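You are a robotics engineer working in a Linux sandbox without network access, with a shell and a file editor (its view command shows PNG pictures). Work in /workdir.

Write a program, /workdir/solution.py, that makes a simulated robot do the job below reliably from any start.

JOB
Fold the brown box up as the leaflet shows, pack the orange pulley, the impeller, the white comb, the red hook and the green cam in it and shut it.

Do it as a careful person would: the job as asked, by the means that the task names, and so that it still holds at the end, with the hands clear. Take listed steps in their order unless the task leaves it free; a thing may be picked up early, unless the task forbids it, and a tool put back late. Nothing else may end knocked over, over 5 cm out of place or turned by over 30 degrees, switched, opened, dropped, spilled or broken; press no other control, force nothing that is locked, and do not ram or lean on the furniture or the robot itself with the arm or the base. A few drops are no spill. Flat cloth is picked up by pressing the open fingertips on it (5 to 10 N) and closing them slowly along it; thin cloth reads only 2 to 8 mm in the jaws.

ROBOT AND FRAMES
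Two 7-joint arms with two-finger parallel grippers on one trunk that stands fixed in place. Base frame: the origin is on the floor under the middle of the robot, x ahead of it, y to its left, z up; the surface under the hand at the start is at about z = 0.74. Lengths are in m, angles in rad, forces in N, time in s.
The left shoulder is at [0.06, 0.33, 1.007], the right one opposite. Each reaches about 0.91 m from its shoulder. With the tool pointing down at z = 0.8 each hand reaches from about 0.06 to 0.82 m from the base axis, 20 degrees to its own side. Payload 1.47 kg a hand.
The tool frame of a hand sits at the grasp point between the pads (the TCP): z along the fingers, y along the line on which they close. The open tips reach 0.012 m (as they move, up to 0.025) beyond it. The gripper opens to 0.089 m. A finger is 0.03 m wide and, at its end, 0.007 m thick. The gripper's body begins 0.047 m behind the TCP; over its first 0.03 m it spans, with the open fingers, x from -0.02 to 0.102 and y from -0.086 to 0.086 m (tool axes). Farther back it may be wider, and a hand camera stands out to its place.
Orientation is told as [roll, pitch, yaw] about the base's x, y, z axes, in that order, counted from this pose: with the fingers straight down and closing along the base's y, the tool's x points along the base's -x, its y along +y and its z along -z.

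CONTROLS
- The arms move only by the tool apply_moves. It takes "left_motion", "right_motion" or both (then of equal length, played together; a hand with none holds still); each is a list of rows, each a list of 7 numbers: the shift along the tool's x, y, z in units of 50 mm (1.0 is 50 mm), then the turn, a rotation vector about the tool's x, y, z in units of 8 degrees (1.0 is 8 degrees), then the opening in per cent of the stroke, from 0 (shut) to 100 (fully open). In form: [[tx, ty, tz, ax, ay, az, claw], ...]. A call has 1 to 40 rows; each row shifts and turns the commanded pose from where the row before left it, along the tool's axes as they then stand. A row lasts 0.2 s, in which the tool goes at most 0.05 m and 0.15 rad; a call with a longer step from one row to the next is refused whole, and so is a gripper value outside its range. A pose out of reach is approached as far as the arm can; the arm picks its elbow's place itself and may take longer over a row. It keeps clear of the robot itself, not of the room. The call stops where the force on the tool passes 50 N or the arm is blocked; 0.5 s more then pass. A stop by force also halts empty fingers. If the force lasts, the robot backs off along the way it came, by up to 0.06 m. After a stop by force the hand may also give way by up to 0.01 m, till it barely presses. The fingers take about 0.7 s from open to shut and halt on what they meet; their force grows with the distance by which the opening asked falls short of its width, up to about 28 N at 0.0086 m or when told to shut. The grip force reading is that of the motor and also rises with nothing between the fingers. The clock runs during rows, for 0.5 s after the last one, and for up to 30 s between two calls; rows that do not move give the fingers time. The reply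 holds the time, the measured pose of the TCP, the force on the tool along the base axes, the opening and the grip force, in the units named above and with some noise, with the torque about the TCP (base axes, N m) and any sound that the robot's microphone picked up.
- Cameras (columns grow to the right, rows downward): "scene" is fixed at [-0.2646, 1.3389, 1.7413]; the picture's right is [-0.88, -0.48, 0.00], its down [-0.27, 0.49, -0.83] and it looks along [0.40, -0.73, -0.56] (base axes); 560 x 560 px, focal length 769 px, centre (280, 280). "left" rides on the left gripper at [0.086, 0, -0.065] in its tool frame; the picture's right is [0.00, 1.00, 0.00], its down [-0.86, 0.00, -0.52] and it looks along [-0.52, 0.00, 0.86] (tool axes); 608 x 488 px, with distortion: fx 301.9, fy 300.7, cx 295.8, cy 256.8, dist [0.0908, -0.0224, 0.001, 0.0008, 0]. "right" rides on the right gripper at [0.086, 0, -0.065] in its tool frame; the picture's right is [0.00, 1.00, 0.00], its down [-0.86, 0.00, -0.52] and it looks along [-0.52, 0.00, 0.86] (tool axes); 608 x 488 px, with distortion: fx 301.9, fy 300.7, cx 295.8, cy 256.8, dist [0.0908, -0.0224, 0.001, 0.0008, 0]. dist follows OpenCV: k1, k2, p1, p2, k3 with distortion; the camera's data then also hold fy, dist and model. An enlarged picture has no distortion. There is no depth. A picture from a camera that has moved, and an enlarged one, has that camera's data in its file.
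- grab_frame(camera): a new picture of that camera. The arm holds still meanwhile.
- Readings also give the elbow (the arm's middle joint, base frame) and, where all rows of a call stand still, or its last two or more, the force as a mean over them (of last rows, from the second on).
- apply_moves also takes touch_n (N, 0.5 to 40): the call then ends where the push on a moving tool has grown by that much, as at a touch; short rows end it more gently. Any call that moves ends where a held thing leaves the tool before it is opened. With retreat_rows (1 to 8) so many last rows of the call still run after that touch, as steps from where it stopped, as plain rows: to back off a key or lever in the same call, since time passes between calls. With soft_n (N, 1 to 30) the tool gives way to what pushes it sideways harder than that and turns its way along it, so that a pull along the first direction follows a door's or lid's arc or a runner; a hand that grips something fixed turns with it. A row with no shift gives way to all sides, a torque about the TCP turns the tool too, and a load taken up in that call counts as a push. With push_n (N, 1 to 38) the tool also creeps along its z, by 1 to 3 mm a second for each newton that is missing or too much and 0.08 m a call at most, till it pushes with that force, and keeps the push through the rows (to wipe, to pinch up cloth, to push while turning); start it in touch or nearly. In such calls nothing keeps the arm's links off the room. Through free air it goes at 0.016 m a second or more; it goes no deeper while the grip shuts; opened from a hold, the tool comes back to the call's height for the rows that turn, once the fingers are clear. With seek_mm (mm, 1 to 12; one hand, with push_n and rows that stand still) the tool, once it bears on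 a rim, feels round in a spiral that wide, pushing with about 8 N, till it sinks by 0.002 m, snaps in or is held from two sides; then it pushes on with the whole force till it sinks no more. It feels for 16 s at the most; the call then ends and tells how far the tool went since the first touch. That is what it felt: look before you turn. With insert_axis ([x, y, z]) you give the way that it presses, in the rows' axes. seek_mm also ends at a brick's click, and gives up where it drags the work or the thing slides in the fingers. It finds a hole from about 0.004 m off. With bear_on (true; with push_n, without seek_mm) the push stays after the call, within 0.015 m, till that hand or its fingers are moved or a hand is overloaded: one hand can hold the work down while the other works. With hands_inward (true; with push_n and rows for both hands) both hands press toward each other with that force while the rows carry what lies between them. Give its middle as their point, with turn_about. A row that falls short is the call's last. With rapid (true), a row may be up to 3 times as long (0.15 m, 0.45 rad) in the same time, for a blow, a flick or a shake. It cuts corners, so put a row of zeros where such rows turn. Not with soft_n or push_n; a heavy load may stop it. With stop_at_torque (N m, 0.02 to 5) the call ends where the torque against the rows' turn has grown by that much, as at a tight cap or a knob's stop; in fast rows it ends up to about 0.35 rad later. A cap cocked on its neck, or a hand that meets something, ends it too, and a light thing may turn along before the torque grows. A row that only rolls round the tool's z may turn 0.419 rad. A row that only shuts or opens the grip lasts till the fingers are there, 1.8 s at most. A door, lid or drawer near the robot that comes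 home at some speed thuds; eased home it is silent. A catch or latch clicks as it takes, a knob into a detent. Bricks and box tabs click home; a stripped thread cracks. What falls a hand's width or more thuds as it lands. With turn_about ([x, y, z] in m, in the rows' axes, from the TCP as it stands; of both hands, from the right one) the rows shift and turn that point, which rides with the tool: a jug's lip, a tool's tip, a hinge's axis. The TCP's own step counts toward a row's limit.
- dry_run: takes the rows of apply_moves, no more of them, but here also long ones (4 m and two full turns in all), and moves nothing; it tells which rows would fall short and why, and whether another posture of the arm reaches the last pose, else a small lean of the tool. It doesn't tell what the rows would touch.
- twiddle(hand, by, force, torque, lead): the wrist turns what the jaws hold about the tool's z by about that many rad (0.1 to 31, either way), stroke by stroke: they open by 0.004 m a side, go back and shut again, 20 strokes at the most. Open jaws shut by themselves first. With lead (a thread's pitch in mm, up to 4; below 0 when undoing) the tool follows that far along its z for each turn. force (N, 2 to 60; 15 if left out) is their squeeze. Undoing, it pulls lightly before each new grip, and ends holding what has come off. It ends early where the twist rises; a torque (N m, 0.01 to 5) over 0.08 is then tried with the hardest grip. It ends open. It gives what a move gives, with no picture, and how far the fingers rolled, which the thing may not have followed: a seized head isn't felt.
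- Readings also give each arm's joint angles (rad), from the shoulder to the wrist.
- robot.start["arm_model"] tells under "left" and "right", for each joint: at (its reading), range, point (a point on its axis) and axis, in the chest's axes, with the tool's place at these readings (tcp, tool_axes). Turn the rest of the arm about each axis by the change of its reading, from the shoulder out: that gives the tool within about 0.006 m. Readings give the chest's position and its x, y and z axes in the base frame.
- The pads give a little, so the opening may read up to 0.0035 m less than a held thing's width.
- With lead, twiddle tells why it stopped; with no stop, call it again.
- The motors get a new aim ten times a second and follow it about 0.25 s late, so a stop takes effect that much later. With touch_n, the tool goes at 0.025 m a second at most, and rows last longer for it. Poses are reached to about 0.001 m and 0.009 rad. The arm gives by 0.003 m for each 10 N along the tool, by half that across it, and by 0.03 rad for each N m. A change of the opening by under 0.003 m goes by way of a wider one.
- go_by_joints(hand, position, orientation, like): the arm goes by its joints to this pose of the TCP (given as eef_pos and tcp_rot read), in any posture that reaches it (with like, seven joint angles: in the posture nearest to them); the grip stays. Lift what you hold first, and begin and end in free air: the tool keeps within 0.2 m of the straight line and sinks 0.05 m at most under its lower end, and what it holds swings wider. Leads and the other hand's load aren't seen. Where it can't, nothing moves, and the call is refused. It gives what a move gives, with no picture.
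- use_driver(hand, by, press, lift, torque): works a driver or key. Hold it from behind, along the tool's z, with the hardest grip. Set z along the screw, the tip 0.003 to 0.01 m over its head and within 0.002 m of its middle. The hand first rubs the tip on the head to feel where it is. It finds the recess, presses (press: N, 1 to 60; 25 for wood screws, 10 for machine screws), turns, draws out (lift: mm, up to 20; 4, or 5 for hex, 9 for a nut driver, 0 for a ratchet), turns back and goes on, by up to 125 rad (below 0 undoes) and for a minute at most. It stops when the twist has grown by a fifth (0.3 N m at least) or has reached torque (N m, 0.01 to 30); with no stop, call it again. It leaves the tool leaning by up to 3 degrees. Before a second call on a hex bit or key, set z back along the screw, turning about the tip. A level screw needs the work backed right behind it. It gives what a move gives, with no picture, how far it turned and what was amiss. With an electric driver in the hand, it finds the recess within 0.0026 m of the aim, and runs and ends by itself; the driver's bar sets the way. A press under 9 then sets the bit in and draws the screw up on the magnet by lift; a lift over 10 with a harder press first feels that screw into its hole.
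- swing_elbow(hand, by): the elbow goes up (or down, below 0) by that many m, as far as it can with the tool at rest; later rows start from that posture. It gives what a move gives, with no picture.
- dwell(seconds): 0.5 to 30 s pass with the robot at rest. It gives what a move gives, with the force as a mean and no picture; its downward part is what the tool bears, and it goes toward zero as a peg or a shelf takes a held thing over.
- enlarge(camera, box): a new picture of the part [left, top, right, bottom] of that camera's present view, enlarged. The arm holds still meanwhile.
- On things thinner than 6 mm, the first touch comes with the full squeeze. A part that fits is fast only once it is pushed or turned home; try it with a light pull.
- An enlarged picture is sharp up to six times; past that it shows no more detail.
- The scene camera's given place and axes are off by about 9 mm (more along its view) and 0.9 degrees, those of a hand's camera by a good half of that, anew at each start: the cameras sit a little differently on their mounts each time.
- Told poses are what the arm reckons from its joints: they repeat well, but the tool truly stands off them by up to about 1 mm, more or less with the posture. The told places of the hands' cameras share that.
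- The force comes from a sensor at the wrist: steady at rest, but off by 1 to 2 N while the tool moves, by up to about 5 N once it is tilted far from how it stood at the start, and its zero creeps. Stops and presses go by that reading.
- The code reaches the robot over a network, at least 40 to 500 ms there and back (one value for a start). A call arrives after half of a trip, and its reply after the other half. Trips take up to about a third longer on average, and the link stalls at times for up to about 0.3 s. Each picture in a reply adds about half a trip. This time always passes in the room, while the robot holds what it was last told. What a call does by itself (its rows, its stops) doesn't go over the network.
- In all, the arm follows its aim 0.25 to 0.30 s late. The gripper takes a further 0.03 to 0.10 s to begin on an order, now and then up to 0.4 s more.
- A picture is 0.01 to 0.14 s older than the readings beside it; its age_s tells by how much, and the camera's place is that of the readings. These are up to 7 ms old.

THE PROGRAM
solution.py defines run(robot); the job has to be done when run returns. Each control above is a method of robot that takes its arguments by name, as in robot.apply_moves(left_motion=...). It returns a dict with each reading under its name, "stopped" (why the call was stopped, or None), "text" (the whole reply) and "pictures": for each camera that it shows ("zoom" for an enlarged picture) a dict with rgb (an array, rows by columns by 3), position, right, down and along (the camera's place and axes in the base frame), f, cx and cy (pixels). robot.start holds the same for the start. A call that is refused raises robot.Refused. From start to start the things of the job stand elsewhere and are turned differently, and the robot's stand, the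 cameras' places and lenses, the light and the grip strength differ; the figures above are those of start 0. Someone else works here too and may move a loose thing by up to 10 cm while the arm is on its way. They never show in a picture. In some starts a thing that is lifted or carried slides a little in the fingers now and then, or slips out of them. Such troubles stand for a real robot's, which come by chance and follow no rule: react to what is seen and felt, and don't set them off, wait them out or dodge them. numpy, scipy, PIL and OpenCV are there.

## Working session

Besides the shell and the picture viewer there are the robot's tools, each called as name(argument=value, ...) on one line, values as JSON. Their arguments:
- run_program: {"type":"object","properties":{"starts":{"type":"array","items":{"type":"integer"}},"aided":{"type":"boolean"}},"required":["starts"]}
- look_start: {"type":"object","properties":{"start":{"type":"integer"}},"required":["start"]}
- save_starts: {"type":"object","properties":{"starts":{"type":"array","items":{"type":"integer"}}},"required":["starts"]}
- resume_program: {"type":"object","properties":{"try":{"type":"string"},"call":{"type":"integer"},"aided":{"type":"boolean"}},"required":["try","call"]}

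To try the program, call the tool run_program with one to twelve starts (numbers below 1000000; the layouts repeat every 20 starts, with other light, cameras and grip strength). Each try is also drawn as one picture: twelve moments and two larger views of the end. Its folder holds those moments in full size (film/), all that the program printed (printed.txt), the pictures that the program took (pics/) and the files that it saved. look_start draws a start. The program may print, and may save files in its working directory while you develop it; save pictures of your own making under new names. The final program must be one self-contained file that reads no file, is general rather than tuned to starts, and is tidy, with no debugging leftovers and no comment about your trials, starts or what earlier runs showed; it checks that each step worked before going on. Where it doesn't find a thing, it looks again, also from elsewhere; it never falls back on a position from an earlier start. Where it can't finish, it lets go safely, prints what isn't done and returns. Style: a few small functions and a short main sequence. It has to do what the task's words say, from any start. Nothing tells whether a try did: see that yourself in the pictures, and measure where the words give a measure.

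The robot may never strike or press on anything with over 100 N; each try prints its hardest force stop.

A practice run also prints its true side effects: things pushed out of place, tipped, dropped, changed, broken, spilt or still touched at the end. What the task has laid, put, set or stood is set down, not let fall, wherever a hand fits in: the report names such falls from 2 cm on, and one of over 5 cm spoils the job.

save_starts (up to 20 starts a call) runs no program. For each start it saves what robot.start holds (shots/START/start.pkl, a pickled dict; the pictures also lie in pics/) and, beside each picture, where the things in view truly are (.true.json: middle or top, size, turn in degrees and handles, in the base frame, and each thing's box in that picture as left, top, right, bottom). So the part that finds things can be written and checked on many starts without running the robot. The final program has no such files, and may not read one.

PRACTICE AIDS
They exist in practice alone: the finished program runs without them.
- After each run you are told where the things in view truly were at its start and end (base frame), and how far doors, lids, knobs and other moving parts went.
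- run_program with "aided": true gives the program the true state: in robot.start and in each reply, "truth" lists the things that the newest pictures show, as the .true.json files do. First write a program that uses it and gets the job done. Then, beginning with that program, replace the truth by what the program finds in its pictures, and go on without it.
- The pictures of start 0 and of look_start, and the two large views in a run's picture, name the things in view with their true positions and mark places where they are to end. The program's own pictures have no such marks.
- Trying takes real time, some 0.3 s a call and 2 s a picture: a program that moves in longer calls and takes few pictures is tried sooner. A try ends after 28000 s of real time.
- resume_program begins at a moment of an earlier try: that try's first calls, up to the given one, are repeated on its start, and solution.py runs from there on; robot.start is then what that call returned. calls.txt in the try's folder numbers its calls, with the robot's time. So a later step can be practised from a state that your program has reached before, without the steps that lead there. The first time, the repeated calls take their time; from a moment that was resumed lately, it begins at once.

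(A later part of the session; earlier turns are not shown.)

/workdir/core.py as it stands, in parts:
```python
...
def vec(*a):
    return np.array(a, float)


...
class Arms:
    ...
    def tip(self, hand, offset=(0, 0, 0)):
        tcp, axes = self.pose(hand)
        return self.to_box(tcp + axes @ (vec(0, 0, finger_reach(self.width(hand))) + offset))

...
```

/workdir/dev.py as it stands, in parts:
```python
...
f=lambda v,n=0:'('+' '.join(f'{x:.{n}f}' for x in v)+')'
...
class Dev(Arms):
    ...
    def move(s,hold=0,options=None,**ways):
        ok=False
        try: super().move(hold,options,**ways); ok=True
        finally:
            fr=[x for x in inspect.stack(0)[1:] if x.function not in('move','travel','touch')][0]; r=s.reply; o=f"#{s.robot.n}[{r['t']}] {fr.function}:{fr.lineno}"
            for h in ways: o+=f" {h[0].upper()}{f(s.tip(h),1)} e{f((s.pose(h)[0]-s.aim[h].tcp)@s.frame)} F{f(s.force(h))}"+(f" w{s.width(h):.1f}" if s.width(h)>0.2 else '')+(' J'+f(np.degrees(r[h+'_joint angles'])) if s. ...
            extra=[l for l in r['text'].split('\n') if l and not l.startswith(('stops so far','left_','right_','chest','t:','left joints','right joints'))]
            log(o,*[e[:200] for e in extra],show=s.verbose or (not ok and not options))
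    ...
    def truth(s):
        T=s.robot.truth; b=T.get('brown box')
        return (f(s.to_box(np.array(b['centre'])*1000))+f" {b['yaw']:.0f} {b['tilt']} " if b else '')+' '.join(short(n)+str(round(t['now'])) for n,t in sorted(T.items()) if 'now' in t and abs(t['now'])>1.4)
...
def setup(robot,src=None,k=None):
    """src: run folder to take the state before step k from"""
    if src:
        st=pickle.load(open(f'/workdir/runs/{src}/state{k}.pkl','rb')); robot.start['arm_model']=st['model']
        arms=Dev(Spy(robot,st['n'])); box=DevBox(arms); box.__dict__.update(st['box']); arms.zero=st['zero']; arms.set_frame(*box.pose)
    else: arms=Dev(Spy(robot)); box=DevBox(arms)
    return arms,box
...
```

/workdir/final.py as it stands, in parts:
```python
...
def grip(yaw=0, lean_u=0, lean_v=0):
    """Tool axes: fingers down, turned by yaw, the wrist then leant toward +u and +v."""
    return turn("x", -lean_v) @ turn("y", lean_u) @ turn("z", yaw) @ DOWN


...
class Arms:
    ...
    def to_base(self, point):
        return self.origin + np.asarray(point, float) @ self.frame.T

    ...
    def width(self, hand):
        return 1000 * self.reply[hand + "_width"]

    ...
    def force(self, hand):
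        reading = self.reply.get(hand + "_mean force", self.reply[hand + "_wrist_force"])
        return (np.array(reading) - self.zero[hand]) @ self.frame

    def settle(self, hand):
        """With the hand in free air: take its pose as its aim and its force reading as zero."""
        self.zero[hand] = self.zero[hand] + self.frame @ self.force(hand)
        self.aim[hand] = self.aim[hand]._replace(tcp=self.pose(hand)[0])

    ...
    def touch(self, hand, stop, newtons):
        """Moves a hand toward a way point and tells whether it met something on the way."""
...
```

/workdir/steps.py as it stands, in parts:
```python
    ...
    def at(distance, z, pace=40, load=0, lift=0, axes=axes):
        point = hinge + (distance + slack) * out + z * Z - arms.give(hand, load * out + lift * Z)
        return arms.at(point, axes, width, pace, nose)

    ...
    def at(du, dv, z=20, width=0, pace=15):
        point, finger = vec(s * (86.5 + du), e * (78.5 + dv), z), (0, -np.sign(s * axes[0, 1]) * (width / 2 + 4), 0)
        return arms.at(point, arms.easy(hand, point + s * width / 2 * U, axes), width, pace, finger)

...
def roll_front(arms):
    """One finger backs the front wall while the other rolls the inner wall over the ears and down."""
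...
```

resume_program(try="076_start213", call=116, aided=true)

```text
start 213: the program ran to its end; ended at 362 s after 34 calls; force stops 0; side effects: order box is still touched; picture: runs/077_start213/film.png
truly, at the start (base frame, m): brown box middle [0.464, 0.165, 0.741], turned 27.0 degrees; orange pulley middle [0.598, -0.103, 0.748], turned 83.0 degrees; brown box inside top [0.463, 0.167, 0.743], turned 27.0 degrees; impeller middle [0.382, -0.068, 0.748], turned 102.0 degrees; white comb middle [0.715, 0.048, 0.748], turned 169.0 degrees; red hook middle [0.512, -0.07, 0.748], turned -165.0 degrees; green cam middle [0.431, -0.175, 0.748], turned 177.0 degrees; yellow plug middle [0.534, -0.276, 0.745], turned -90.0 degrees; yellow plug middle [0.534, -0.324, 0.745], turned -90.0 degrees; red plug middle [0.534, -0.391, 0.745], turned -90.0 degrees; yellow lead middle [0.424, -0.3, 0.743]; brown box left side middle [0.363, 0.113, 0.741], turned to -0.0 degrees (shut 90.0, open 0.0); brown box back wall middle [0.414, 0.261, 0.741], turned to -0.0 degrees (shut 90.0, open 0.0); red plug middle [0.534, -0.439, 0.745], turned -90.0 degrees; brown box front wall middle [0.513, 0.069, 0.741], turned to -0.0 degrees (shut 90.0, open 0.0); brown box left back ear middle [0.314, 0.209, 0.741], turned to 0.0 degrees (shut 90.0, open 0.0)
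truly, at the end (base frame, m): brown box middle [0.461, 0.187, 0.741], turned 2.0 degrees; orange pulley middle [0.598, -0.103, 0.748], turned 83.0 degrees; brown box inside top [0.461, 0.189, 0.743], turned 2.0 degrees; impeller middle [0.382, -0.068, 0.748], turned 102.0 degrees; white comb middle [0.715, 0.048, 0.748], turned 169.0 degrees; red hook middle [0.512, -0.07, 0.748], turned -165.0 degrees; green cam middle [0.431, -0.175, 0.748], turned 177.0 degrees; brown box back wall middle [0.456, 0.295, 0.742], turned to 0.2 degrees (shut 90.0, open 0.0); brown box left back ear middle [0.396, 0.264, 0.772], turned to 86.7 degrees (shut 90.0, open 0.0); brown box right back ear middle [0.518, 0.27, 0.771], turned to 85.6 degrees (shut 90.0, open 0.0); brown box inner wall middle [0.466, 0.051, 0.807], turned to 1.4 degrees (shut 90.0, open 0.0); brown box left side middle [0.37, 0.183, 0.768], turned to 80.9 degrees (shut 90.0, open 0.0); brown box right side middle [0.551, 0.191, 0.768], turned to 82.5 degrees (shut 90.0, open 0.0); brown box wall top middle [0.466, 0.066, 0.782], turned to 11.4 degrees (shut 90.0, open 0.0); brown box left front ear middle [0.402, 0.104, 0.772], turned to 86.3 degrees (shut 90.0, open 0.0); brown box right front ear middle [0.525, 0.108, 0.772], turned to 84.4 degrees (shut 90.0, open 0.0)
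truly, parts that move: brown box left side turns from 90 (shut) to 0 (open) degrees: -0 at the start, -0 to 146.4 on the way, 80.9 at the end; brown box back wall turns from 90 (shut) to 0 (open) degrees: -0 at the start, -1.1 to 0.2 on the way, 0.2 at the end; brown box front wall turns from 90 (shut) to 0 (open) degrees: -0 at the start, -0 to 86.4 on the way, 86.4 at the end; brown box left back ear turns from 90 (shut) to 0 (open) degrees: 0 at the start, -27.9 to 154.9 on the way, 86.7 at the end; brown box right side turns from 90 (shut) to 0 (open) degrees: -0 at the start, -0 to 144.1 on the way, 82.5 at the end; brown box left front ear turns from 90 (shut) to 0 (open) degrees: -0 at the start, -27.9 to 154.3 on the way, 86.3 at the end; brown box wall top turns from 90 (shut) to 0 (open) degrees: -0 at the start, -0.4 to 27.2 on the way, 11.4 at the end; brown box right back ear turns from 90 (shut) to 0 (open) degrees: 0 at the start, -21.5 to 153.3 on the way, 85.6 at the end
#117[322.1] park:7 L(-0.9 55.6 207.8) e(0 0 0) F(0 -0 0) R(-1.3 -200.4 220.0) e(0 0 0) F(0 0 0)
#118[326.5] fly L(1 250 220) e(1 0 0) J(-17 -13 2 128 0 65 77)
#119[327.6] fly R(-0 -200 220) e(-0 0 -0) J(45 8 -7 105 1 67 125)
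#120[330.7] hold_down:113 L(-0.4 45.1 14.6) e(-0 0 1) F(0 0 0) w49.6
#121[332.7] hold_down:116 L(-0.2 44.7 4.7) e(4 -1 10) F(-2 -1 20) w51.6
#122[333.8] bear:170 L(-0.5 44.7 4.6) e(6 -1 12) F(-3 0 25) w52.4
#123[336.4] press_edge:135 R(-0.6 -216.0 6.6) e(-0 -1 0) F(0 0 0) w44.4
#124[339.3] press_edge:137 R(-1.3 -208.3 0.3) e(1 -8 -1) F(1 -12 2) w44.4
   PEEK  (1 2 1) 2 0 lbe87 lfe86 ls81 rbe86 rs83
#126[341.2] run:9 R(-2.5 -205.5 11.1) e(1 -6 -1) F(0 -10 2) w44.4
   PEEK  (1 2 1) 2 0 fw4 iw5 lbe87 ls81 rbe86 rfe84 rs83 wt6
#128[342.2] run:14 R(-1.0 -205.4 9.2) e(0 -6 -2) F(0 -8 1) w44.0
   PEEK  (1 3 1) 2 0 fw3 iw5 lbe87 ls81 rbe86 rfe84 rs83 wt6
#130[343.7] run:14 R(-0.6 -201.3 26.6) e(-0 -4 -2) F(-0 -6 0) w44.4
   PEEK  (1 3 1) 2 0 fw10 iw7 lbe87 ls81 rbe86 rfe84 rs83 wt8
#132[345.1] run:14 R(-0.5 -194.6 41.0) e(-1 -3 -1) F(-0 -6 1) w44.4
   PEEK  (1 3 1) 2 0 fw15 iw11 lbe87 ls81 rbe86 rfe84 rs83 wt12
#134[346.6] run:14 R(-0.2 -187.0 52.7) e(-0 -3 -0) F(-1 -6 2) w44.0
   PEEK  (1 3 1) 2 0 fw20 iw13 lbe87 ls81 rbe86 rfe84 rs83 wt14
#136[348.0] run:14 R(-0.1 -176.8 64.3) e(-0 -3 0) F(-1 -5 3) w44.0
   PEEK  (1 3 1) 2 0 fw26 iw14 lbe87 ls81 rbe86 rfe84 rs83 wt18
#138[349.7] run:14 R(0.2 -160.6 76.7) e(0 -2 1) F(0 -4 2) w44.4
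   PEEK  (1 3 1) 2 0 fw33 iw14 lbe87 ls81 rbe86 rfe84 rs83 wt26
#140[351.4] run:14 R(-0.3 -143.5 86.9) e(-0 -1 1) F(-1 -2 2) w44.0
   PEEK  (1 3 1) 2 0 fw44 iw13 lbe87 ls81 rbe86 rfe84 rs83 wt27
#142[353.0] run:14 R(-0.5 -126.4 93.8) e(-0 -1 1) F(1 -2 1) w44.4
   PEEK  (2 3 1) 2 0 fw59 iw8 lbe87 ls81 rbe86 rfe84 rs83 wt22
#144[354.7] run:14 R(-0.7 -107.9 96.7) e(-1 -0 1) F(0 -1 1) w44.4
   PEEK  (2 3 1) 2 0 fw73 iw6 lbe87 ls81 rbe86 rfe86 rs83 wt20
#146[356.3] run:14 R(-1.1 -90.0 94.3) e(-1 -0 0) F(0 -1 1) w44.4
   PEEK  (2 3 1) 2 0 fw86 iw6 lbe87 ls81 rbe86 rfe89 rs82 wt19
#148[359.4] run:15 R(-1.0 -90.1 94.4) e(-1 -0 0) F(0 -1 1) w44.4
#149[361.6] run:16 R(-0.3 -213.2 86.6) e(-0 0 1) F(0 -0 -0) w44.4
   PEEK  (2 3 1) 2 0 lbe87 lfe86 ls81 rbe86 rfe84 rs82 wt11
```

```bash
cd /workdir && cat > solution.py <<'E'
import sys; sys.path.insert(0,'/workdir')
from dev import *
def run(robot):
    arms,box=setup(robot,'076_start213',5); arms.verbose=True; arms.joints=True; arms.robot.n=128
    def peek():
        arms.robot.grab_frame(camera='right'); T=dict(arms.robot.truth); arms.robot.grab_frame(camera='left'); arms.robot.truth.update(T); print('   PEEK',arms.truth())
    def jaws(outer, inner, pace=6):
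        a, b = (vec(0, -81.5 - distance, z) for distance, z in (outer, inner))
        lean = np.degrees(np.arctan2(b[2] - a[2], b[1] - a[1]))
        return arms.at((a + b) / 2, grip(180, 0, -lean), np.linalg.norm(b - a), pace)
    peek()
    arms.move(right=[jaws((138, 45), (103, 80), 20), jaws((123, 37), (88, 72), 10)])
    arms.settle("right"); peek()
    arms.move(right=[jaws((88, 43), (53, 78)), jaws((53, 53), (18, 88)), jaws((25, 56), (-10, 91))]); peek()
    for outer, inner in [((13, 49), (-24, 84)), ((7, 40), (-27, 68)), ((5, 35), (-24, 57)), ((4, 30), (-21, 50)),
                         ((3, 27), (-21, 40)), ((2.5, 20), (-26, 28)), ((2.5, 12), (-33, 12))]:
        arms.move(1, right=[jaws(outer, inner)]); peek()
E
```

```text
(no output)
```

resume_program(try="076_start213", call=128, aided=true)

```text
start 213: the program ran to its end; ended at 379 s after 30 calls; force stops 0; side effects: order box is still touched; order box inner is still touched; picture: runs/078_start213/film.png
truly, at the start (base frame, m): brown box middle [0.464, 0.165, 0.741], turned 27.0 degrees; orange pulley middle [0.598, -0.103, 0.748], turned 83.0 degrees; brown box inside top [0.463, 0.167, 0.743], turned 27.0 degrees; impeller middle [0.382, -0.068, 0.748], turned 102.0 degrees; white comb middle [0.715, 0.048, 0.748], turned 169.0 degrees; red hook middle [0.512, -0.07, 0.748], turned -165.0 degrees; green cam middle [0.431, -0.175, 0.748], turned 177.0 degrees; yellow plug middle [0.534, -0.276, 0.745], turned -90.0 degrees; yellow plug middle [0.534, -0.324, 0.745], turned -90.0 degrees; red plug middle [0.534, -0.391, 0.745], turned -90.0 degrees; yellow lead middle [0.424, -0.3, 0.743]; brown box left side middle [0.363, 0.113, 0.741], turned to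 -0.0 degrees (shut 90.0, open 0.0); brown box back wall middle [0.414, 0.261, 0.741], turned to -0.0 degrees (shut 90.0, open 0.0); red plug middle [0.534, -0.439, 0.745], turned -90.0 degrees; brown box front wall middle [0.513, 0.069, 0.741], turned to -0.0 degrees (shut 90.0, open 0.0); brown box left back ear middle [0.314, 0.209, 0.741], turned to 0.0 degrees (shut 90.0, open 0.0)
truly, at the end (base frame, m): brown box middle [0.461, 0.186, 0.741], turned 3.0 degrees; brown box inside top [0.46, 0.188, 0.743], turned 3.0 degrees; impeller middle [0.382, -0.068, 0.748], turned 102.0 degrees; white comb middle [0.715, 0.048, 0.748], turned 169.0 degrees; green cam middle [0.431, -0.175, 0.748], turned 177.0 degrees; brown box inner wall middle [0.463, 0.123, 0.771], turned to 53.9 degrees (shut 90.0, open 0.0); brown box front wall middle [0.464, 0.104, 0.768], turned to 88.6 degrees (shut 90.0, open 0.0); brown box wall top middle [0.464, 0.107, 0.794], turned to 97.0 degrees (shut 90.0, open 0.0); brown box right front ear middle [0.521, 0.11, 0.768], turned to 89.5 degrees (shut 90.0, open 0.0); brown box left back ear middle [0.4, 0.263, 0.768], turned to 86.7 degrees (shut 90.0, open 0.0); brown box back wall middle [0.456, 0.294, 0.741], turned to 0.0 degrees (shut 90.0, open 0.0); brown box right back ear middle [0.514, 0.269, 0.768], turned to 85.6 degrees (shut 90.0, open 0.0); brown box left side middle [0.374, 0.182, 0.768], turned to 90.0 degrees (shut 90.0, open 0.0); brown box right side middle [0.547, 0.19, 0.768], turned to 90.0 degrees (shut 90.0, open 0.0); brown box lid middle [0.451, 0.397, 0.742], turned to -0.0 degrees (shut 90.0, open 0.0); brown box left lid wing middle [0.349, 0.396, 0.742], turned to 0.2 degrees (shut 90.0, open 0.0)
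truly, parts that move: brown box left side turns from 90 (shut) to 0 (open) degrees: -0 at the start, -0 to 90 on the way, 90 at the end; brown box back wall turns from 90 (shut) to 0 (open) degrees: -0 at the start, -0 to 0.3 on the way, 0 at the end; brown box front wall turns from 90 (shut) to 0 (open) degrees: -0 at the start, -0 to 92 on the way, 88.6 at the end; brown box left back ear turns from 90 (shut) to 0 (open) degrees: 0 at the start, 0 to 86.7 on the way, 86.7 at the end; brown box right back ear turns from 90 (shut) to 0 (open) degrees: 85.6 at the start, 85.6 to 85.6 on the way, 85.6 at the end; brown box right side turns from 90 (shut) to 0 (open) degrees: 83.4 at the start, 81.5 to 90 on the way, 90 at the end; brown box inner wall turns from 90 (shut) to 0 (open) degrees: 0 at the start, 0 to 53.9 on the way, 53.9 at the end; brown box wall top turns from 90 (shut) to 0 (open) degrees: -0 at the start, -0 to 97.1 on the way, 97 at the end
   PEEK (1 2 1) 3 0 lbe87 lfe86 ls81 rbe86 rfe84 rs82 wt11
#131[358.1] run:12 R(-0.1 -187.0 54.5) e(-0 0 0) F(0 -1 1) w49.6 J(3 20 24 129 71 35 -39)
   PEEK (1 2 1) 3 0 fw45 lbe87 lfe86 ls81 rbe86 rfe84 rs82 wt11
#134[363.6] run:14 R(1.2 -90.4 73.3) e(1 -1 -0) F(-1 -1 0) w49.6 J(12 25 27 120 69 27 -28)
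   PEEK (1 2 1) 3 0 fw90 iw4 lbe87 lfe91 ls81 rbe86 rfe91 rs82 wt15
#137[366.0] run:17 R(1.9 -77.9 67.1) e(2 -2 1) F(1 -2 1) w51.2 J(15 27 27 119 67 25 -25)
   PEEK (1 2 1) 3 0 fw92 iw10 lbe87 lfe101 ls81 rbe86 rfe103 rs82 wt26
#140[367.6] run:17 R(1.6 -70.8 58.2) e(2 1 4) F(-0 -0 5) w44.8 J(19 28 24 117 61 23 -18)
   PEEK (1 2 1) 2 0 fw92 iw12 lbe87 lfe101 ls81 rbe86 rfe102 rs82 wt44
#143[369.3] run:17 R(1.9 -69.3 53.0) e(2 2 7) F(-1 1 10) w37.2 J(21 28 23 117 58 23 -15)
   PEEK (1 2 1) 2 0 fw92 iw21 lbe87 lfe100 ls82 rbe86 rfe99 rs82 wt52
#146[370.9] run:17 R(1.7 -71.2 45.0) e(2 2 5) F(1 2 7) w33.6 J(19 30 24 117 61 22 -19)
   PEEK (1 2 1) 2 0 fw85 iw24 lbe87 lfe94 ls86 rbe86 rfe91 rs86 wt74
#150[374.2] run:17 R(1.7 -70.9 36.0) e(2 1 2) F(-1 2 6) w28.0 J(31 29 13 115 43 23 2)
   PEEK (2 2 1) 3 0 fw88 iw34 lbe87 lfe90 ls90 rbe86 rfe90 rs90 wt94
#153[376.4] run:17 R(1.6 -68.1 25.7) e(1 1 2) F(1 4 3) w30.0 J(45 31 -0 109 23 31 24)
   PEEK (2 2 1) 3 0 fw88 iw43 lbe87 lfe90 ls90 rbe86 rfe90 rs90 wt97
#156[378.7] run:17 R(0.7 -66.7 10.7) e(1 -0 -1) F(0 4 1) w35.6 J(56 39 -10 95 8 47 41)
   PEEK (2 2 1) 3 0 fw89 iw54 lbe87 lfe90 ls90 rbe86 rfe90 rs90 wt97
```

```bash
cd /workdir && cat > solution.py <<'E'
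import sys; sys.path.insert(0,'/workdir')
from dev import *
def run(robot):
    arms,box=setup(robot,'076_start213',5); arms.verbose=True; arms.joints=False; arms.robot.n=128
    old=arms.move
    def move(*a,**k):
        try: old(*a,**k)
        finally:
            arms.robot.truth={t['name']:t for t in arms.reply.get('truth',[])}; print('      ',arms.truth(),list(arms.reply['pictures']))
    arms.move=move
    roll_front(arms)
    arms.peek(cam='right')
E
```

```text
(no output)
```

resume_program(try="076_start213", call=128, aided=true)

```text
start 213: the program ran to its end; ended at 381 s after 16 calls; force stops 0; side effects: order box is still touched; picture: runs/079_start213/film.png
truly, at the start (base frame, m): brown box middle [0.464, 0.165, 0.741], turned 27.0 degrees; orange pulley middle [0.598, -0.103, 0.748], turned 83.0 degrees; brown box inside top [0.463, 0.167, 0.743], turned 27.0 degrees; impeller middle [0.382, -0.068, 0.748], turned 102.0 degrees; white comb middle [0.715, 0.048, 0.748], turned 169.0 degrees; red hook middle [0.512, -0.07, 0.748], turned -165.0 degrees; green cam middle [0.431, -0.175, 0.748], turned 177.0 degrees; yellow plug middle [0.534, -0.276, 0.745], turned -90.0 degrees; yellow plug middle [0.534, -0.324, 0.745], turned -90.0 degrees; red plug middle [0.534, -0.391, 0.745], turned -90.0 degrees; yellow lead middle [0.424, -0.3, 0.743]; brown box left side middle [0.363, 0.113, 0.741], turned to -0.0 degrees (shut 90.0, open 0.0); brown box back wall middle [0.414, 0.261, 0.741], turned to -0.0 degrees (shut 90.0, open 0.0); red plug middle [0.534, -0.439, 0.745], turned -90.0 degrees; brown box front wall middle [0.513, 0.069, 0.741], turned to -0.0 degrees (shut 90.0, open 0.0); brown box left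 back ear middle [0.314, 0.209, 0.741], turned to 0.0 degrees (shut 90.0, open 0.0)
truly, at the end (base frame, m): brown box middle [0.461, 0.183, 0.741], turned 2.0 degrees; brown box inside top [0.461, 0.185, 0.743], turned 2.0 degrees; impeller middle [0.382, -0.068, 0.748], turned 102.0 degrees; white comb middle [0.715, 0.048, 0.748], turned 169.0 degrees; red hook middle [0.512, -0.07, 0.748], turned -165.0 degrees; green cam middle [0.431, -0.175, 0.748], turned 177.0 degrees; brown box inner wall middle [0.465, 0.09, 0.803], turned to 68.0 degrees (shut 90.0, open 0.0); brown box back wall middle [0.457, 0.291, 0.741], turned to 0.0 degrees (shut 90.0, open 0.0); brown box left back ear middle [0.398, 0.26, 0.771], turned to 86.6 degrees (shut 90.0, open 0.0); brown box wall top middle [0.465, 0.068, 0.787], turned to 29.9 degrees (shut 90.0, open 0.0); brown box right back ear middle [0.518, 0.266, 0.771], turned to 85.4 degrees (shut 90.0, open 0.0); brown box front wall middle [0.465, 0.085, 0.762], turned to 51.6 degrees (shut 90.0, open 0.0); brown box left front ear middle [0.404, 0.101, 0.771], turned to 86.3 degrees (shut 90.0, open 0.0); brown box right front ear middle [0.525, 0.104, 0.771], turned to 84.4 degrees (shut 90.0, open 0.0); brown box left side middle [0.372, 0.179, 0.768], turned to 84.4 degrees (shut 90.0, open 0.0); brown box right side middle [0.55, 0.186, 0.768], turned to 83.4 degrees (shut 90.0, open 0.0)
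truly, parts that move: brown box left side turns from 90 (shut) to 0 (open) degrees: -0 at the start, -0 to 87.7 on the way, 84.4 at the end; brown box back wall turns from 90 (shut) to 0 (open) degrees: -0 at the start, -0 to 0.4 on the way, 0 at the end; brown box front wall turns from 90 (shut) to 0 (open) degrees: -0 at the start, -0 to 91.9 on the way, 51.6 at the end; brown box left back ear turns from 90 (shut) to 0 (open) degrees: 0 at the start, 0 to 86.7 on the way, 86.6 at the end; brown box right back ear turns from 90 (shut) to 0 (open) degrees: 85.6 at the start, 85.4 to 85.6 on the way, 85.4 at the end; brown box inner wall turns from 90 (shut) to 0 (open) degrees: 1.4 at the start, 1.4 to 121.7 on the way, 68 at the end; brown box right side turns from 90 (shut) to 0 (open) degrees: 82.5 at the start, 81.6 to 87.7 on the way, 83.4 at the end; brown box wall top turns from 90 (shut) to 0 (open) degrees: 11.1 at the start, 11.1 to 58.4 on the way, 29.9 at the end
#129[357.8] roll_front:220 R(0.3 -187.3 54.6) e(0 -0 0) F(0 -1 0) w49.6
       (1 2 1) 3 0 fw45 lbe87 lfe86 ls81 rbe86 rfe84 rs82 wt11 []
#130[362.0] roll_front:222 R(0.4 -89.6 73.6) e(0 -1 0) F(-0 -2 -0) w49.6
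       (1 2 1) 3 0 fw90 iw3 lbe87 lfe92 ls81 rbe86 rfe91 rs82 wt15 []
#131[364.0] roll_front:226 R(1.5 -76.0 67.4) e(1 -0 1) F(0 -3 2) w50.8
       (1 2 1) 3 0 fw92 iw11 lbe87 lfe101 ls81 rbe86 rfe103 rs82 wt27 []
#132[365.2] roll_front:226 R(0.8 -69.2 57.8) e(1 2 4) F(-0 -0 5) w44.4
       (1 2 1) 3 0 fw92 iw12 lbe87 lfe100 ls81 rbe86 rfe101 rs82 wt46 []
#133[366.5] roll_front:226 R(1.1 -67.8 53.4) e(1 4 7) F(0 2 9) w38.0
       (1 2 1) 3 0 fw91 iw21 lbe87 lfe99 ls82 rbe86 rfe98 rs82 wt51 []
#134[367.8] roll_front:226 R(1.3 -70.2 47.4) e(1 3 7) F(-0 1 10) w33.6
       (1 2 1) 3 0 fw87 iw37 lbe87 lfe93 ls83 rbe86 rfe92 rs83 wt57 []
#136[371.2] roll_front:226 R(0.5 -70.6 35.4) e(1 2 2) F(0 3 4) w27.6
       (1 2 1) 2 0 fw88 iw84 lbe87 lfe89 ls85 rbe86 rfe89 rs85 wt51 []
#137[372.5] roll_front:226 R(0.2 -68.2 25.4) e(0 1 1) F(-1 2 4) w29.6
       (1 2 1) 2 0 fw88 iw93 lbe87 lfe89 ls86 rbe86 rfe89 rs86 wt52 []
#138[374.5] roll_front:226 R(-0.1 -66.2 10.9) e(-0 0 -1) F(-1 3 -0) w35.6
       (2 1 1) 2 0 fw88 iw99 lbe87 lfe89 ls86 rbe86 rfe89 rs86 wt49 []
#139[376.1] roll_front:226 R(0.8 -72.0 7.7) e(1 -1 0) F(3 -0 2) w29.2
       (2 1 1) 3 0 fw90 iw110 lbe87 lfe91 ls87 rbe86 rfe91 rs87 wt49 []
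#140[377.1] roll_front:226 R(-0.5 -74.8 6.0) e(-0 -0 -2) F(-1 -1 -0) w18.4
       (2 1 2) 2 0 fw90 iw120 lbe87 lfe90 ls88 rbe86 rfe90 rs88 wt50 []
#141[378.1] roll_front:226 R(-0.1 -77.6 6.9) e(-0 0 -1) F(0 2 0) w11.2
       (2 1 2) 2 0 fw90 iw122 lbe87 lfe90 ls88 rbe86 rfe90 rs88 wt56 []
#142[379.6] roll_front:229 R(0.3 -78.8 6.9) e(0 -1 -2) F(-1 2 -1) w9.2
       (2 1 2) 3 0 fw90 iw121 lbe87 lfe90 ls88 rbe86 rfe90 rs88 wt58 []
#143[381.2] roll_front:230 R(0.7 -78.8 74.6) e(1 -1 -0) F(0 1 -0) w30.4
       (2 -1 1) 2 0 fw52 iw68 lbe87 lfe86 ls84 rbe85 rfe84 rs83 wt30 []
   PEEK  (2 -1 1) 2 0 fw52 iw68 lbe87 lfe86 ls84 rbe85 rfe84 rs83 wt30
```

```bash
cd /workdir
cat > exp.py <<'E'
from dev import *
NEW=[((13, 49), (-24, 84)), ((7, 42), (-20, 70)), ((5, 39), (-16, 60)), ((4, 35), (-15, 52)), ((3, 30), (-16, 45)),
     ((3, 27), (-21, 40)), ((2.5, 20), (-26, 28)), ((2.5, 12), (-33, 12)), ((3, 9), (-24, 6)), ((2, 8), (-16, 7)), ((1.5, 8), (-9, 8))]
def roll(robot,way=NEW,dv=0,dz=0,src='076_start213',full=True):
    arms,box=setup(robot,src,5); arms.joints=False
    arms.origin=arms.to_base((0,dv,dz))
    def show(tag=''):
        arms.robot.truth={t['name']:t for t in arms.reply.get('truth',[])}
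        print(tag,f(arms.tip('right'),1),f(arms.force('right')),'w%.0f'%arms.width('right'),' '.join(w for w in arms.truth().split() if w[:2] in('fw','iw','wt','lf','ls')),'CLICK'*arms.clicks)
    def jaws(outer, inner, pace=6):
        a, b = (vec(0, -81.5 - distance, z) for distance, z in (outer, inner))
        lean = np.degrees(np.arctan2(b[2] - a[2], b[1] - a[1]))
        return arms.at((a + b) / 2, grip(180, 0, -lean), np.linalg.norm(b - a), pace)
    arms.move(right=[jaws((138, 45), (103, 80), 20), jaws((123, 37), (88, 72), 10)])
    arms.settle("right")
    arms.move(right=[jaws((88, 43), (53, 78)), jaws((53, 53), (18, 88)), jaws((25, 56), (-10, 91))]); show()
    for outer,inner in way:
        arms.move(1, right=[jaws(outer, inner)]); show(inner)
    arms.move(2, right=[arms.at((0, -78, 9), grip(180), 0, 4)]); show()
    arms.move(right=[arms.at((0, -78, z), grip(180), 30, pace) for z, pace in ((12, 4), (16, 4), (75, 40))]); show()
    arms.move(right=[arms.at((0, -74, 80), grip(180), 0, 8)])
    arms.touch("right", arms.at((0, -74, 48), grip(180), 0, 3), 18); show()
E
cat > sol.sh <<'E'
#!/bin/bash
printf 'import sys; sys.path.insert(0,"/workdir")\nfrom exp import *\ndef run(robot): %s\n' "$1" > /workdir/solution.py
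E
chmod +x sol.sh; ./sol.sh "roll(robot)"
```

```text
(no output)
```

resume_program(try="076_start213", call=128, aided=true)

```text
start 213: the program ran to its end; ended at 387 s after 19 calls; force stops 0; side effects: order box is still touched; order box inner is still touched; picture: runs/080_start213/film.png
truly, at the start (base frame, m): brown box middle [0.464, 0.165, 0.741], turned 27.0 degrees; orange pulley middle [0.598, -0.103, 0.748], turned 83.0 degrees; brown box inside top [0.463, 0.167, 0.743], turned 27.0 degrees; impeller middle [0.382, -0.068, 0.748], turned 102.0 degrees; white comb middle [0.715, 0.048, 0.748], turned 169.0 degrees; red hook middle [0.512, -0.07, 0.748], turned -165.0 degrees; green cam middle [0.431, -0.175, 0.748], turned 177.0 degrees; yellow plug middle [0.534, -0.276, 0.745], turned -90.0 degrees; yellow plug middle [0.534, -0.324, 0.745], turned -90.0 degrees; red plug middle [0.534, -0.391, 0.745], turned -90.0 degrees; yellow lead middle [0.424, -0.3, 0.743]; brown box left side middle [0.363, 0.113, 0.741], turned to -0.0 degrees (shut 90.0, open 0.0); brown box back wall middle [0.414, 0.261, 0.741], turned to -0.0 degrees (shut 90.0, open 0.0); red plug middle [0.534, -0.439, 0.745], turned -90.0 degrees; brown box front wall middle [0.513, 0.069, 0.741], turned to -0.0 degrees (shut 90.0, open 0.0); brown box left back ear middle [0.314, 0.209, 0.741], turned to 0.0 degrees (shut 90.0, open 0.0)
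truly, at the end (base frame, m): brown box middle [0.461, 0.185, 0.741], turned 2.0 degrees; brown box inside top [0.461, 0.187, 0.743], turned 2.0 degrees; impeller middle [0.382, -0.068, 0.748], turned 102.0 degrees; white comb middle [0.715, 0.048, 0.748], turned 169.0 degrees; green cam middle [0.431, -0.175, 0.748], turned 177.0 degrees; brown box inner wall middle [0.464, 0.094, 0.792], turned to 90.0 degrees (shut 90.0, open 0.0); brown box wall top middle [0.465, 0.069, 0.785], turned to 32.3 degrees (shut 90.0, open 0.0); brown box left back ear middle [0.4, 0.263, 0.768], turned to 86.6 degrees (shut 90.0, open 0.0); brown box back wall middle [0.457, 0.294, 0.741], turned to 0.0 degrees (shut 90.0, open 0.0); brown box front wall middle [0.464, 0.086, 0.762], turned to 49.2 degrees (shut 90.0, open 0.0); brown box right back ear middle [0.515, 0.268, 0.768], turned to 85.5 degrees (shut 90.0, open 0.0); brown box left front ear middle [0.406, 0.108, 0.768], turned to 95.0 degrees (shut 90.0, open 0.0); brown box right front ear middle [0.521, 0.112, 0.768], turned to 95.5 degrees (shut 90.0, open 0.0); brown box left side middle [0.374, 0.182, 0.768], turned to 89.3 degrees (shut 90.0, open 0.0); brown box right side middle [0.547, 0.189, 0.768], turned to 89.2 degrees (shut 90.0, open 0.0); brown box lid middle [0.453, 0.396, 0.742], turned to -0.0 degrees (shut 90.0, open 0.0)
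truly, parts that move: brown box left side turns from 90 (shut) to 0 (open) degrees: -0 at the start, -0 to 89.3 on the way, 89.3 at the end; brown box back wall turns from 90 (shut) to 0 (open) degrees: -0 at the start, -0 to 0.3 on the way, 0 at the end; brown box front wall turns from 90 (shut) to 0 (open) degrees: -0 at the start, -0 to 92 on the way, 49.2 at the end; brown box left back ear turns from 90 (shut) to 0 (open) degrees: 0 at the start, 0 to 86.7 on the way, 86.6 at the end; brown box right back ear turns from 90 (shut) to 0 (open) degrees: 85.6 at the start, 85.5 to 85.6 on the way, 85.5 at the end; brown box inner wall turns from 90 (shut) to 0 (open) degrees: 1.4 at the start, 1.4 to 113.6 on the way, 90 at the end; brown box right side turns from 90 (shut) to 0 (open) degrees: 82.5 at the start, 81.3 to 89.2 on the way, 89.2 at the end; brown box wall top turns from 90 (shut) to 0 (open) degrees: 11.1 at the start, 11.1 to 47.2 on the way, 32.3 at the end
 (0.4 -89.6 73.6) (-0 -2 -0) w50 fw90 iw3 lfe92 ls81 wt15 
(-24, 84) (1.5 -76.0 67.4) (0 -3 2) w51 fw92 iw11 lfe101 ls81 wt27 
(-20, 70) (1.3 -74.0 60.2) (1 -2 6) w40 fw92 iw11 lfe102 ls81 wt34 
(-16, 60) (1.0 -73.2 55.0) (1 -0 8) w31 fw92 iw11 lfe100 ls80 wt47 
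(-15, 52) (1.4 -71.9 54.2) (-2 -2 16) w28 fw92 iw20 lfe100 ls81 wt47 
(-16, 45) (1.4 -70.8 50.2) (-5 -3 20) w26 fw92 iw50 lfe98 ls81 wt41 
(-21, 40) (1.7 -67.8 50.7) (-6 -4 24) w30 fw91 iw58 lfe97 ls82 wt40 
(-26, 28) (2.1 -65.0 39.3) (-4 0 20) w43 fw88 iw91 lfe89 ls83 wt35 
(-33, 12) (2.4 -64.5 26.7) (-3 -4 20) w46 fw89 iw102 lfe90 ls84 wt32 
(-24, 6) (2.4 -66.5 20.6) (-1 1 15) w50 fw90 iw106 lfe90 ls84 wt32 
(-16, 7) (2.4 -65.6 20.5) (4 9 11) w48 fw89 iw110 lfe90 ls85 wt32 
(-9, 8) (1.8 -65.9 21.3) (4 13 11) w46 fw89 iw112 lfe90 ls85 wt33 
 (1.8 -66.4 21.2) (4 13 11) w45 fw89 iw114 lfe90 ls86 wt36 
 (-1.1 -78.1 73.8) (0 1 -0) w30 fw52 iw64 lfe86 ls84 wt22 
 (1.1 -70.3 56.5) (-2 1 12) w0 fw49 iw90 lfe95 ls89 wt32
```

```bash
cd /workdir
cat >> exp.py <<'E'
TAIL=[((3, 27), (-21, 40)), ((2.5, 20), (-26, 28)), ((2.5, 12), (-33, 12)), ((3, 9), (-24, 6)), ((2, 8), (-16, 7)), ((1.5, 8), (-9, 8))]
OLD=[((13, 49), (-24, 84)), ((7, 40), (-27, 68)), ((5, 35), (-24, 57)), ((4, 30), (-21, 50))]+TAIL
WIG=[((13, 49), (-24, 84)), ((7, 40), (-27, 68)), ((18, 38), (-14, 62)), ((26, 34), (-4, 57)), ((16, 32), (-14, 54)), ((7, 30), (-21, 50))]+TAIL
E
./sol.sh "roll(robot,WIG)"; for r in runs/07[0-4]_*; do grep -B1 "STEP 5" $r/log.txt 2>/dev/null | grep -o "true.*" | grep -o "ls[0-9]*\|rs[0-9]*" | tr '\n' ' '; echo -n "| "; done
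```

```text
ls83 rs84 | ls81 rs84 | ls83 rs84 | ls82 rs84 | | | ls84 rs84 | ls84 rs83 | | | | | | | | ls83 rs83 | ls82 rs84 | ls83 rs84 | ls82 rs84 | ls83 rs84 | ls84 rs84 | ls83 rs84 | ls84 rs84 | 
```

resume_program(try="076_start213", call=128, aided=true)

```text
start 213: the program ran to its end; ended at 392 s after 19 calls; force stops 0; side effects: order box is still touched; order box inner is still touched; picture: runs/081_start213/film.png
truly, at the start (base frame, m): brown box middle [0.464, 0.165, 0.741], turned 27.0 degrees; orange pulley middle [0.598, -0.103, 0.748], turned 83.0 degrees; brown box inside top [0.463, 0.167, 0.743], turned 27.0 degrees; impeller middle [0.382, -0.068, 0.748], turned 102.0 degrees; white comb middle [0.715, 0.048, 0.748], turned 169.0 degrees; red hook middle [0.512, -0.07, 0.748], turned -165.0 degrees; green cam middle [0.431, -0.175, 0.748], turned 177.0 degrees; yellow plug middle [0.534, -0.276, 0.745], turned -90.0 degrees; yellow plug middle [0.534, -0.324, 0.745], turned -90.0 degrees; red plug middle [0.534, -0.391, 0.745], turned -90.0 degrees; yellow lead middle [0.424, -0.3, 0.743]; brown box left side middle [0.363, 0.113, 0.741], turned to -0.0 degrees (shut 90.0, open 0.0); brown box back wall middle [0.414, 0.261, 0.741], turned to -0.0 degrees (shut 90.0, open 0.0); red plug middle [0.534, -0.439, 0.745], turned -90.0 degrees; brown box front wall middle [0.513, 0.069, 0.741], turned to -0.0 degrees (shut 90.0, open 0.0); brown box left back ear middle [0.314, 0.209, 0.741], turned to 0.0 degrees (shut 90.0, open 0.0)
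truly, at the end (base frame, m): brown box middle [0.46, 0.187, 0.741], turned 2.0 degrees; brown box inside top [0.46, 0.189, 0.743], turned 2.0 degrees; impeller middle [0.382, -0.068, 0.748], turned 102.0 degrees; white comb middle [0.715, 0.048, 0.748], turned 169.0 degrees; green cam middle [0.431, -0.175, 0.748], turned 177.0 degrees; brown box inner wall middle [0.463, 0.112, 0.799], turned to 66.3 degrees (shut 90.0, open 0.0); brown box wall top middle [0.464, 0.085, 0.793], turned to 42.3 degrees (shut 90.0, open 0.0); brown box front wall middle [0.464, 0.095, 0.766], turned to 65.3 degrees (shut 90.0, open 0.0); brown box back wall middle [0.456, 0.296, 0.741], turned to 0.0 degrees (shut 90.0, open 0.0); brown box left back ear middle [0.396, 0.265, 0.771], turned to 86.4 degrees (shut 90.0, open 0.0); brown box right back ear middle [0.517, 0.27, 0.771], turned to 85.3 degrees (shut 90.0, open 0.0); brown box left front ear middle [0.403, 0.105, 0.771], turned to 87.1 degrees (shut 90.0, open 0.0); brown box right front ear middle [0.524, 0.111, 0.771], turned to 87.9 degrees (shut 90.0, open 0.0); brown box left side middle [0.37, 0.184, 0.768], turned to 83.3 degrees (shut 90.0, open 0.0); brown box right side middle [0.549, 0.191, 0.768], turned to 83.2 degrees (shut 90.0, open 0.0); brown box lid middle [0.451, 0.399, 0.742], turned to -0.0 degrees (shut 90.0, open 0.0)
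truly, parts that move: brown box left side turns from 90 (shut) to 0 (open) degrees: -0 at the start, -0 to 83.3 on the way, 83.3 at the end; brown box back wall turns from 90 (shut) to 0 (open) degrees: -0 at the start, -0 to 0.3 on the way, 0 at the end; brown box front wall turns from 90 (shut) to 0 (open) degrees: -0 at the start, -0 to 94.3 on the way, 65.3 at the end; brown box left back ear turns from 90 (shut) to 0 (open) degrees: 0 at the start, 0 to 86.7 on the way, 86.4 at the end; brown box right back ear turns from 90 (shut) to 0 (open) degrees: 85.6 at the start, 85.3 to 85.6 on the way, 85.3 at the end; brown box inner wall turns from 90 (shut) to 0 (open) degrees: 1.4 at the start, 1.4 to 74.7 on the way, 66.3 at the end; brown box right side turns from 90 (shut) to 0 (open) degrees: 82.5 at the start, 80.1 to 83.2 on the way, 83.2 at the end; brown box wall top turns from 90 (shut) to 0 (open) degrees: 11.1 at the start, 11.1 to 50.7 on the way, 42.3 at the end
 (0.4 -89.6 73.6) (-0 -2 -0) w50 fw90 iw3 lfe92 ls81 wt15 
(-24, 84) (1.6 -76.6 67.4) (1 -2 2) w51 fw92 iw10 lfe101 ls81 wt26 
(-27, 68) (1.1 -69.9 58.0) (0 0 5) w45 fw92 iw12 lfe100 ls81 wt46 
(-14, 62) (1.0 -82.3 53.8) (0 -1 6) w40 fw91 iw8 lfe98 ls81 wt45 
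(-4, 57) (2.0 -92.2 49.0) (0 -2 6) w38 fw91 iw4 lfe97 ls81 wt35 
(-14, 54) (1.7 -82.6 49.4) (-2 -4 11) w39 fw94 iw4 lfe121 ls80 wt44 
(-21, 50) (1.9 -71.3 50.2) (-2 -1 16) w38 fw94 iw4 lfe115 ls79 wt50 
(-21, 40) (3.2 -71.6 41.4) (-0 -2 12) w31 fw91 iw3 lfe96 ls79 wt35 
(-26, 28) (3.3 -68.8 34.2) (-1 -5 15) w35 fw93 iw8 lfe105 ls79 wt51 
(-33, 12) (4.7 -68.0 23.1) (-2 -8 17) w41 fw93 iw51 lfe106 ls80 wt38 
(-24, 6) (4.8 -70.3 22.0) (-3 -8 21) w38 fw92 iw69 lfe104 ls81 wt26 
(-16, 7) (4.9 -70.4 21.3) (2 0 17) w38 fw91 iw69 lfe102 ls81 wt26 
(-9, 8) (4.8 -73.7 20.2) (2 1 15) w38 fw86 iw70 lfe95 ls81 wt29 
 (4.4 -75.5 18.5) (2 -0 13) w38 fw85 iw75 lfe93 ls82 wt29 
 (-2.5 -78.9 68.6) (0 -0 1) w30 fw74 iw55 lfe87 ls83 wt36 
 (-2.3 -70.0 60.7) (-0 0 3) w0 fw65 iw66 lfe87 ls83 wt42
```

```bash
cd /workdir
cat >> exp.py <<'E'
V1=[((13, 49), (-24, 84)), ((7, 40), (-27, 68)), ((9, 35), (-24, 57)), ((14, 30), (-18, 50)), ((7, 27), (-19, 42))]+TAIL
E
./sol.sh "roll(robot,V1)"
```

```text
(no output)
```

resume_program(try="076_start213", call=128, aided=true)

```text
start 213: the program ran to its end; ended at 384 s after 17 calls; force stops 0; side effects: order box is still touched; order box roll is still touched; picture: runs/082_start213/film.png
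truly, at the start (base frame, m): brown box middle [0.464, 0.165, 0.741], turned 27.0 degrees; orange pulley middle [0.598, -0.103, 0.748], turned 83.0 degrees; brown box inside top [0.463, 0.167, 0.743], turned 27.0 degrees; impeller middle [0.382, -0.068, 0.748], turned 102.0 degrees; white comb middle [0.715, 0.048, 0.748], turned 169.0 degrees; red hook middle [0.512, -0.07, 0.748], turned -165.0 degrees; green cam middle [0.431, -0.175, 0.748], turned 177.0 degrees; yellow plug middle [0.534, -0.276, 0.745], turned -90.0 degrees; yellow plug middle [0.534, -0.324, 0.745], turned -90.0 degrees; red plug middle [0.534, -0.391, 0.745], turned -90.0 degrees; yellow lead middle [0.424, -0.3, 0.743]; brown box left side middle [0.363, 0.113, 0.741], turned to -0.0 degrees (shut 90.0, open 0.0); brown box back wall middle [0.414, 0.261, 0.741], turned to -0.0 degrees (shut 90.0, open 0.0); red plug middle [0.534, -0.439, 0.745], turned -90.0 degrees; brown box front wall middle [0.513, 0.069, 0.741], turned to -0.0 degrees (shut 90.0, open 0.0); brown box left back ear middle [0.314, 0.209, 0.741], turned to 0.0 degrees (shut 90.0, open 0.0)
truly, at the end (base frame, m): brown box middle [0.461, 0.186, 0.741], turned 2.0 degrees; brown box inside top [0.461, 0.188, 0.743], turned 2.0 degrees; impeller middle [0.382, -0.068, 0.748], turned 102.0 degrees; white comb middle [0.715, 0.048, 0.748], turned 169.0 degrees; green cam middle [0.431, -0.175, 0.748], turned 177.0 degrees; brown box wall top middle [0.464, 0.108, 0.795], turned to 80.7 degrees (shut 90.0, open 0.0); brown box inner wall middle [0.464, 0.112, 0.769], turned to 98.4 degrees (shut 90.0, open 0.0); brown box front wall middle [0.464, 0.105, 0.768], turned to 90.5 degrees (shut 90.0, open 0.0); brown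 box left back ear middle [0.399, 0.263, 0.769], turned to 86.7 degrees (shut 90.0, open 0.0); brown box back wall middle [0.456, 0.294, 0.742], turned to 0.3 degrees (shut 90.0, open 0.0); brown box right back ear middle [0.515, 0.269, 0.769], turned to 85.6 degrees (shut 90.0, open 0.0); brown box left front ear middle [0.406, 0.106, 0.769], turned to 90.7 degrees (shut 90.0, open 0.0); brown box right front ear middle [0.522, 0.111, 0.769], turned to 90.7 degrees (shut 90.0, open 0.0); brown box left side middle [0.374, 0.182, 0.768], turned to 88.8 degrees (shut 90.0, open 0.0); brown box right side middle [0.548, 0.19, 0.768], turned to 88.8 degrees (shut 90.0, open 0.0); brown box lid middle [0.452, 0.397, 0.742], turned to -0.3 degrees (shut 90.0, open 0.0)
truly, parts that move: brown box left side turns from 90 (shut) to 0 (open) degrees: -0 at the start, -0 to 89.7 on the way, 88.8 at the end; brown box back wall turns from 90 (shut) to 0 (open) degrees: -0 at the start, -0 to 0.3 on the way, 0.3 at the end; brown box front wall turns from 90 (shut) to 0 (open) degrees: -0 at the start, -0 to 92 on the way, 90.5 at the end; brown box left back ear turns from 90 (shut) to 0 (open) degrees: 0 at the start, 0 to 86.7 on the way, 86.7 at the end; brown box right back ear turns from 90 (shut) to 0 (open) degrees: 85.6 at the start, 85.6 to 85.6 on the way, 85.6 at the end; brown box inner wall turns from 90 (shut) to 0 (open) degrees: 1.4 at the start, 1.4 to 110.6 on the way, 98.4 at the end; brown box right side turns from 90 (shut) to 0 (open) degrees: 82.5 at the start, 81.6 to 89.7 on the way, 88.8 at the end; brown box wall top turns from 90 (shut) to 0 (open) degrees: 11.1 at the start, 11.1 to 93.7 on the way, 80.7 at the end
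 (0.6 -88.8 73.0) (-0 -2 -1) w50 fw91 iw4 lfe92 ls81 wt15 
(-24, 84) (1.0 -76.4 67.4) (-0 -2 2) w51 fw92 iw10 lfe101 ls81 wt26 
(-27, 68) (1.7 -70.2 58.1) (-0 -0 5) w45 fw92 iw13 lfe100 ls81 wt44 
(-24, 57) (1.8 -70.3 53.6) (1 2 9) w41 fw91 iw21 lfe99 ls82 wt51 
(-18, 50) (2.1 -75.3 47.2) (1 3 9) w39 fw84 iw34 lfe89 ls84 wt63 
(-19, 42) (1.7 -72.6 40.7) (0 2 8) w31 fw85 iw54 lfe89 ls87 wt66 
(-21, 40) (1.8 -71.2 37.5) (1 1 6) w28 fw87 iw54 lfe89 ls87 wt74 
(-26, 28) (0.3 -67.6 26.2) (-0 1 4) w30 fw88 iw54 lfe90 ls89 wt87 
(-33, 12) (0.2 -66.0 12.3) (1 4 0) w36 fw88 iw61 lfe90 ls89 wt88 
(-24, 6) (1.0 -70.1 9.8) (-1 1 4) w30 fw90 iw65 lfe90 ls90 wt94 
(-16, 7) (1.1 -72.6 9.9) (0 4 4) w21 fw90 iw90 lfe91 ls88 wt77 
(-9, 8) (1.1 -75.3 10.4) (2 5 2) w14 fw90 iw103 lfe90 ls88 wt71 
 (1.2 -77.4 10.3) (1 3 3) w9 fw90 iw111 lfe90 ls88 wt70 
 (0.5 -78.5 74.7) (0 0 -0) w30 fw90 iw106 lfe90 ls88 wt73 
 (0.9 -72.9 56.4) (-4 -2 12) w0 fw90 iw98 lfe91 ls89 wt81 CLICKCLICK
```

```bash
cd /workdir
cat >> exp.py <<'E'
V2=[((13, 49), (-24, 84)), ((7, 40), (-27, 68)), ((10, 35), (-24, 58)), ((22, 31), (-10, 52)), ((12, 29), (-16, 48)), ((6, 27), (-19, 42))]+TAIL
E
./sol.sh "roll(robot,V2)"
```

```text
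(no output)
```

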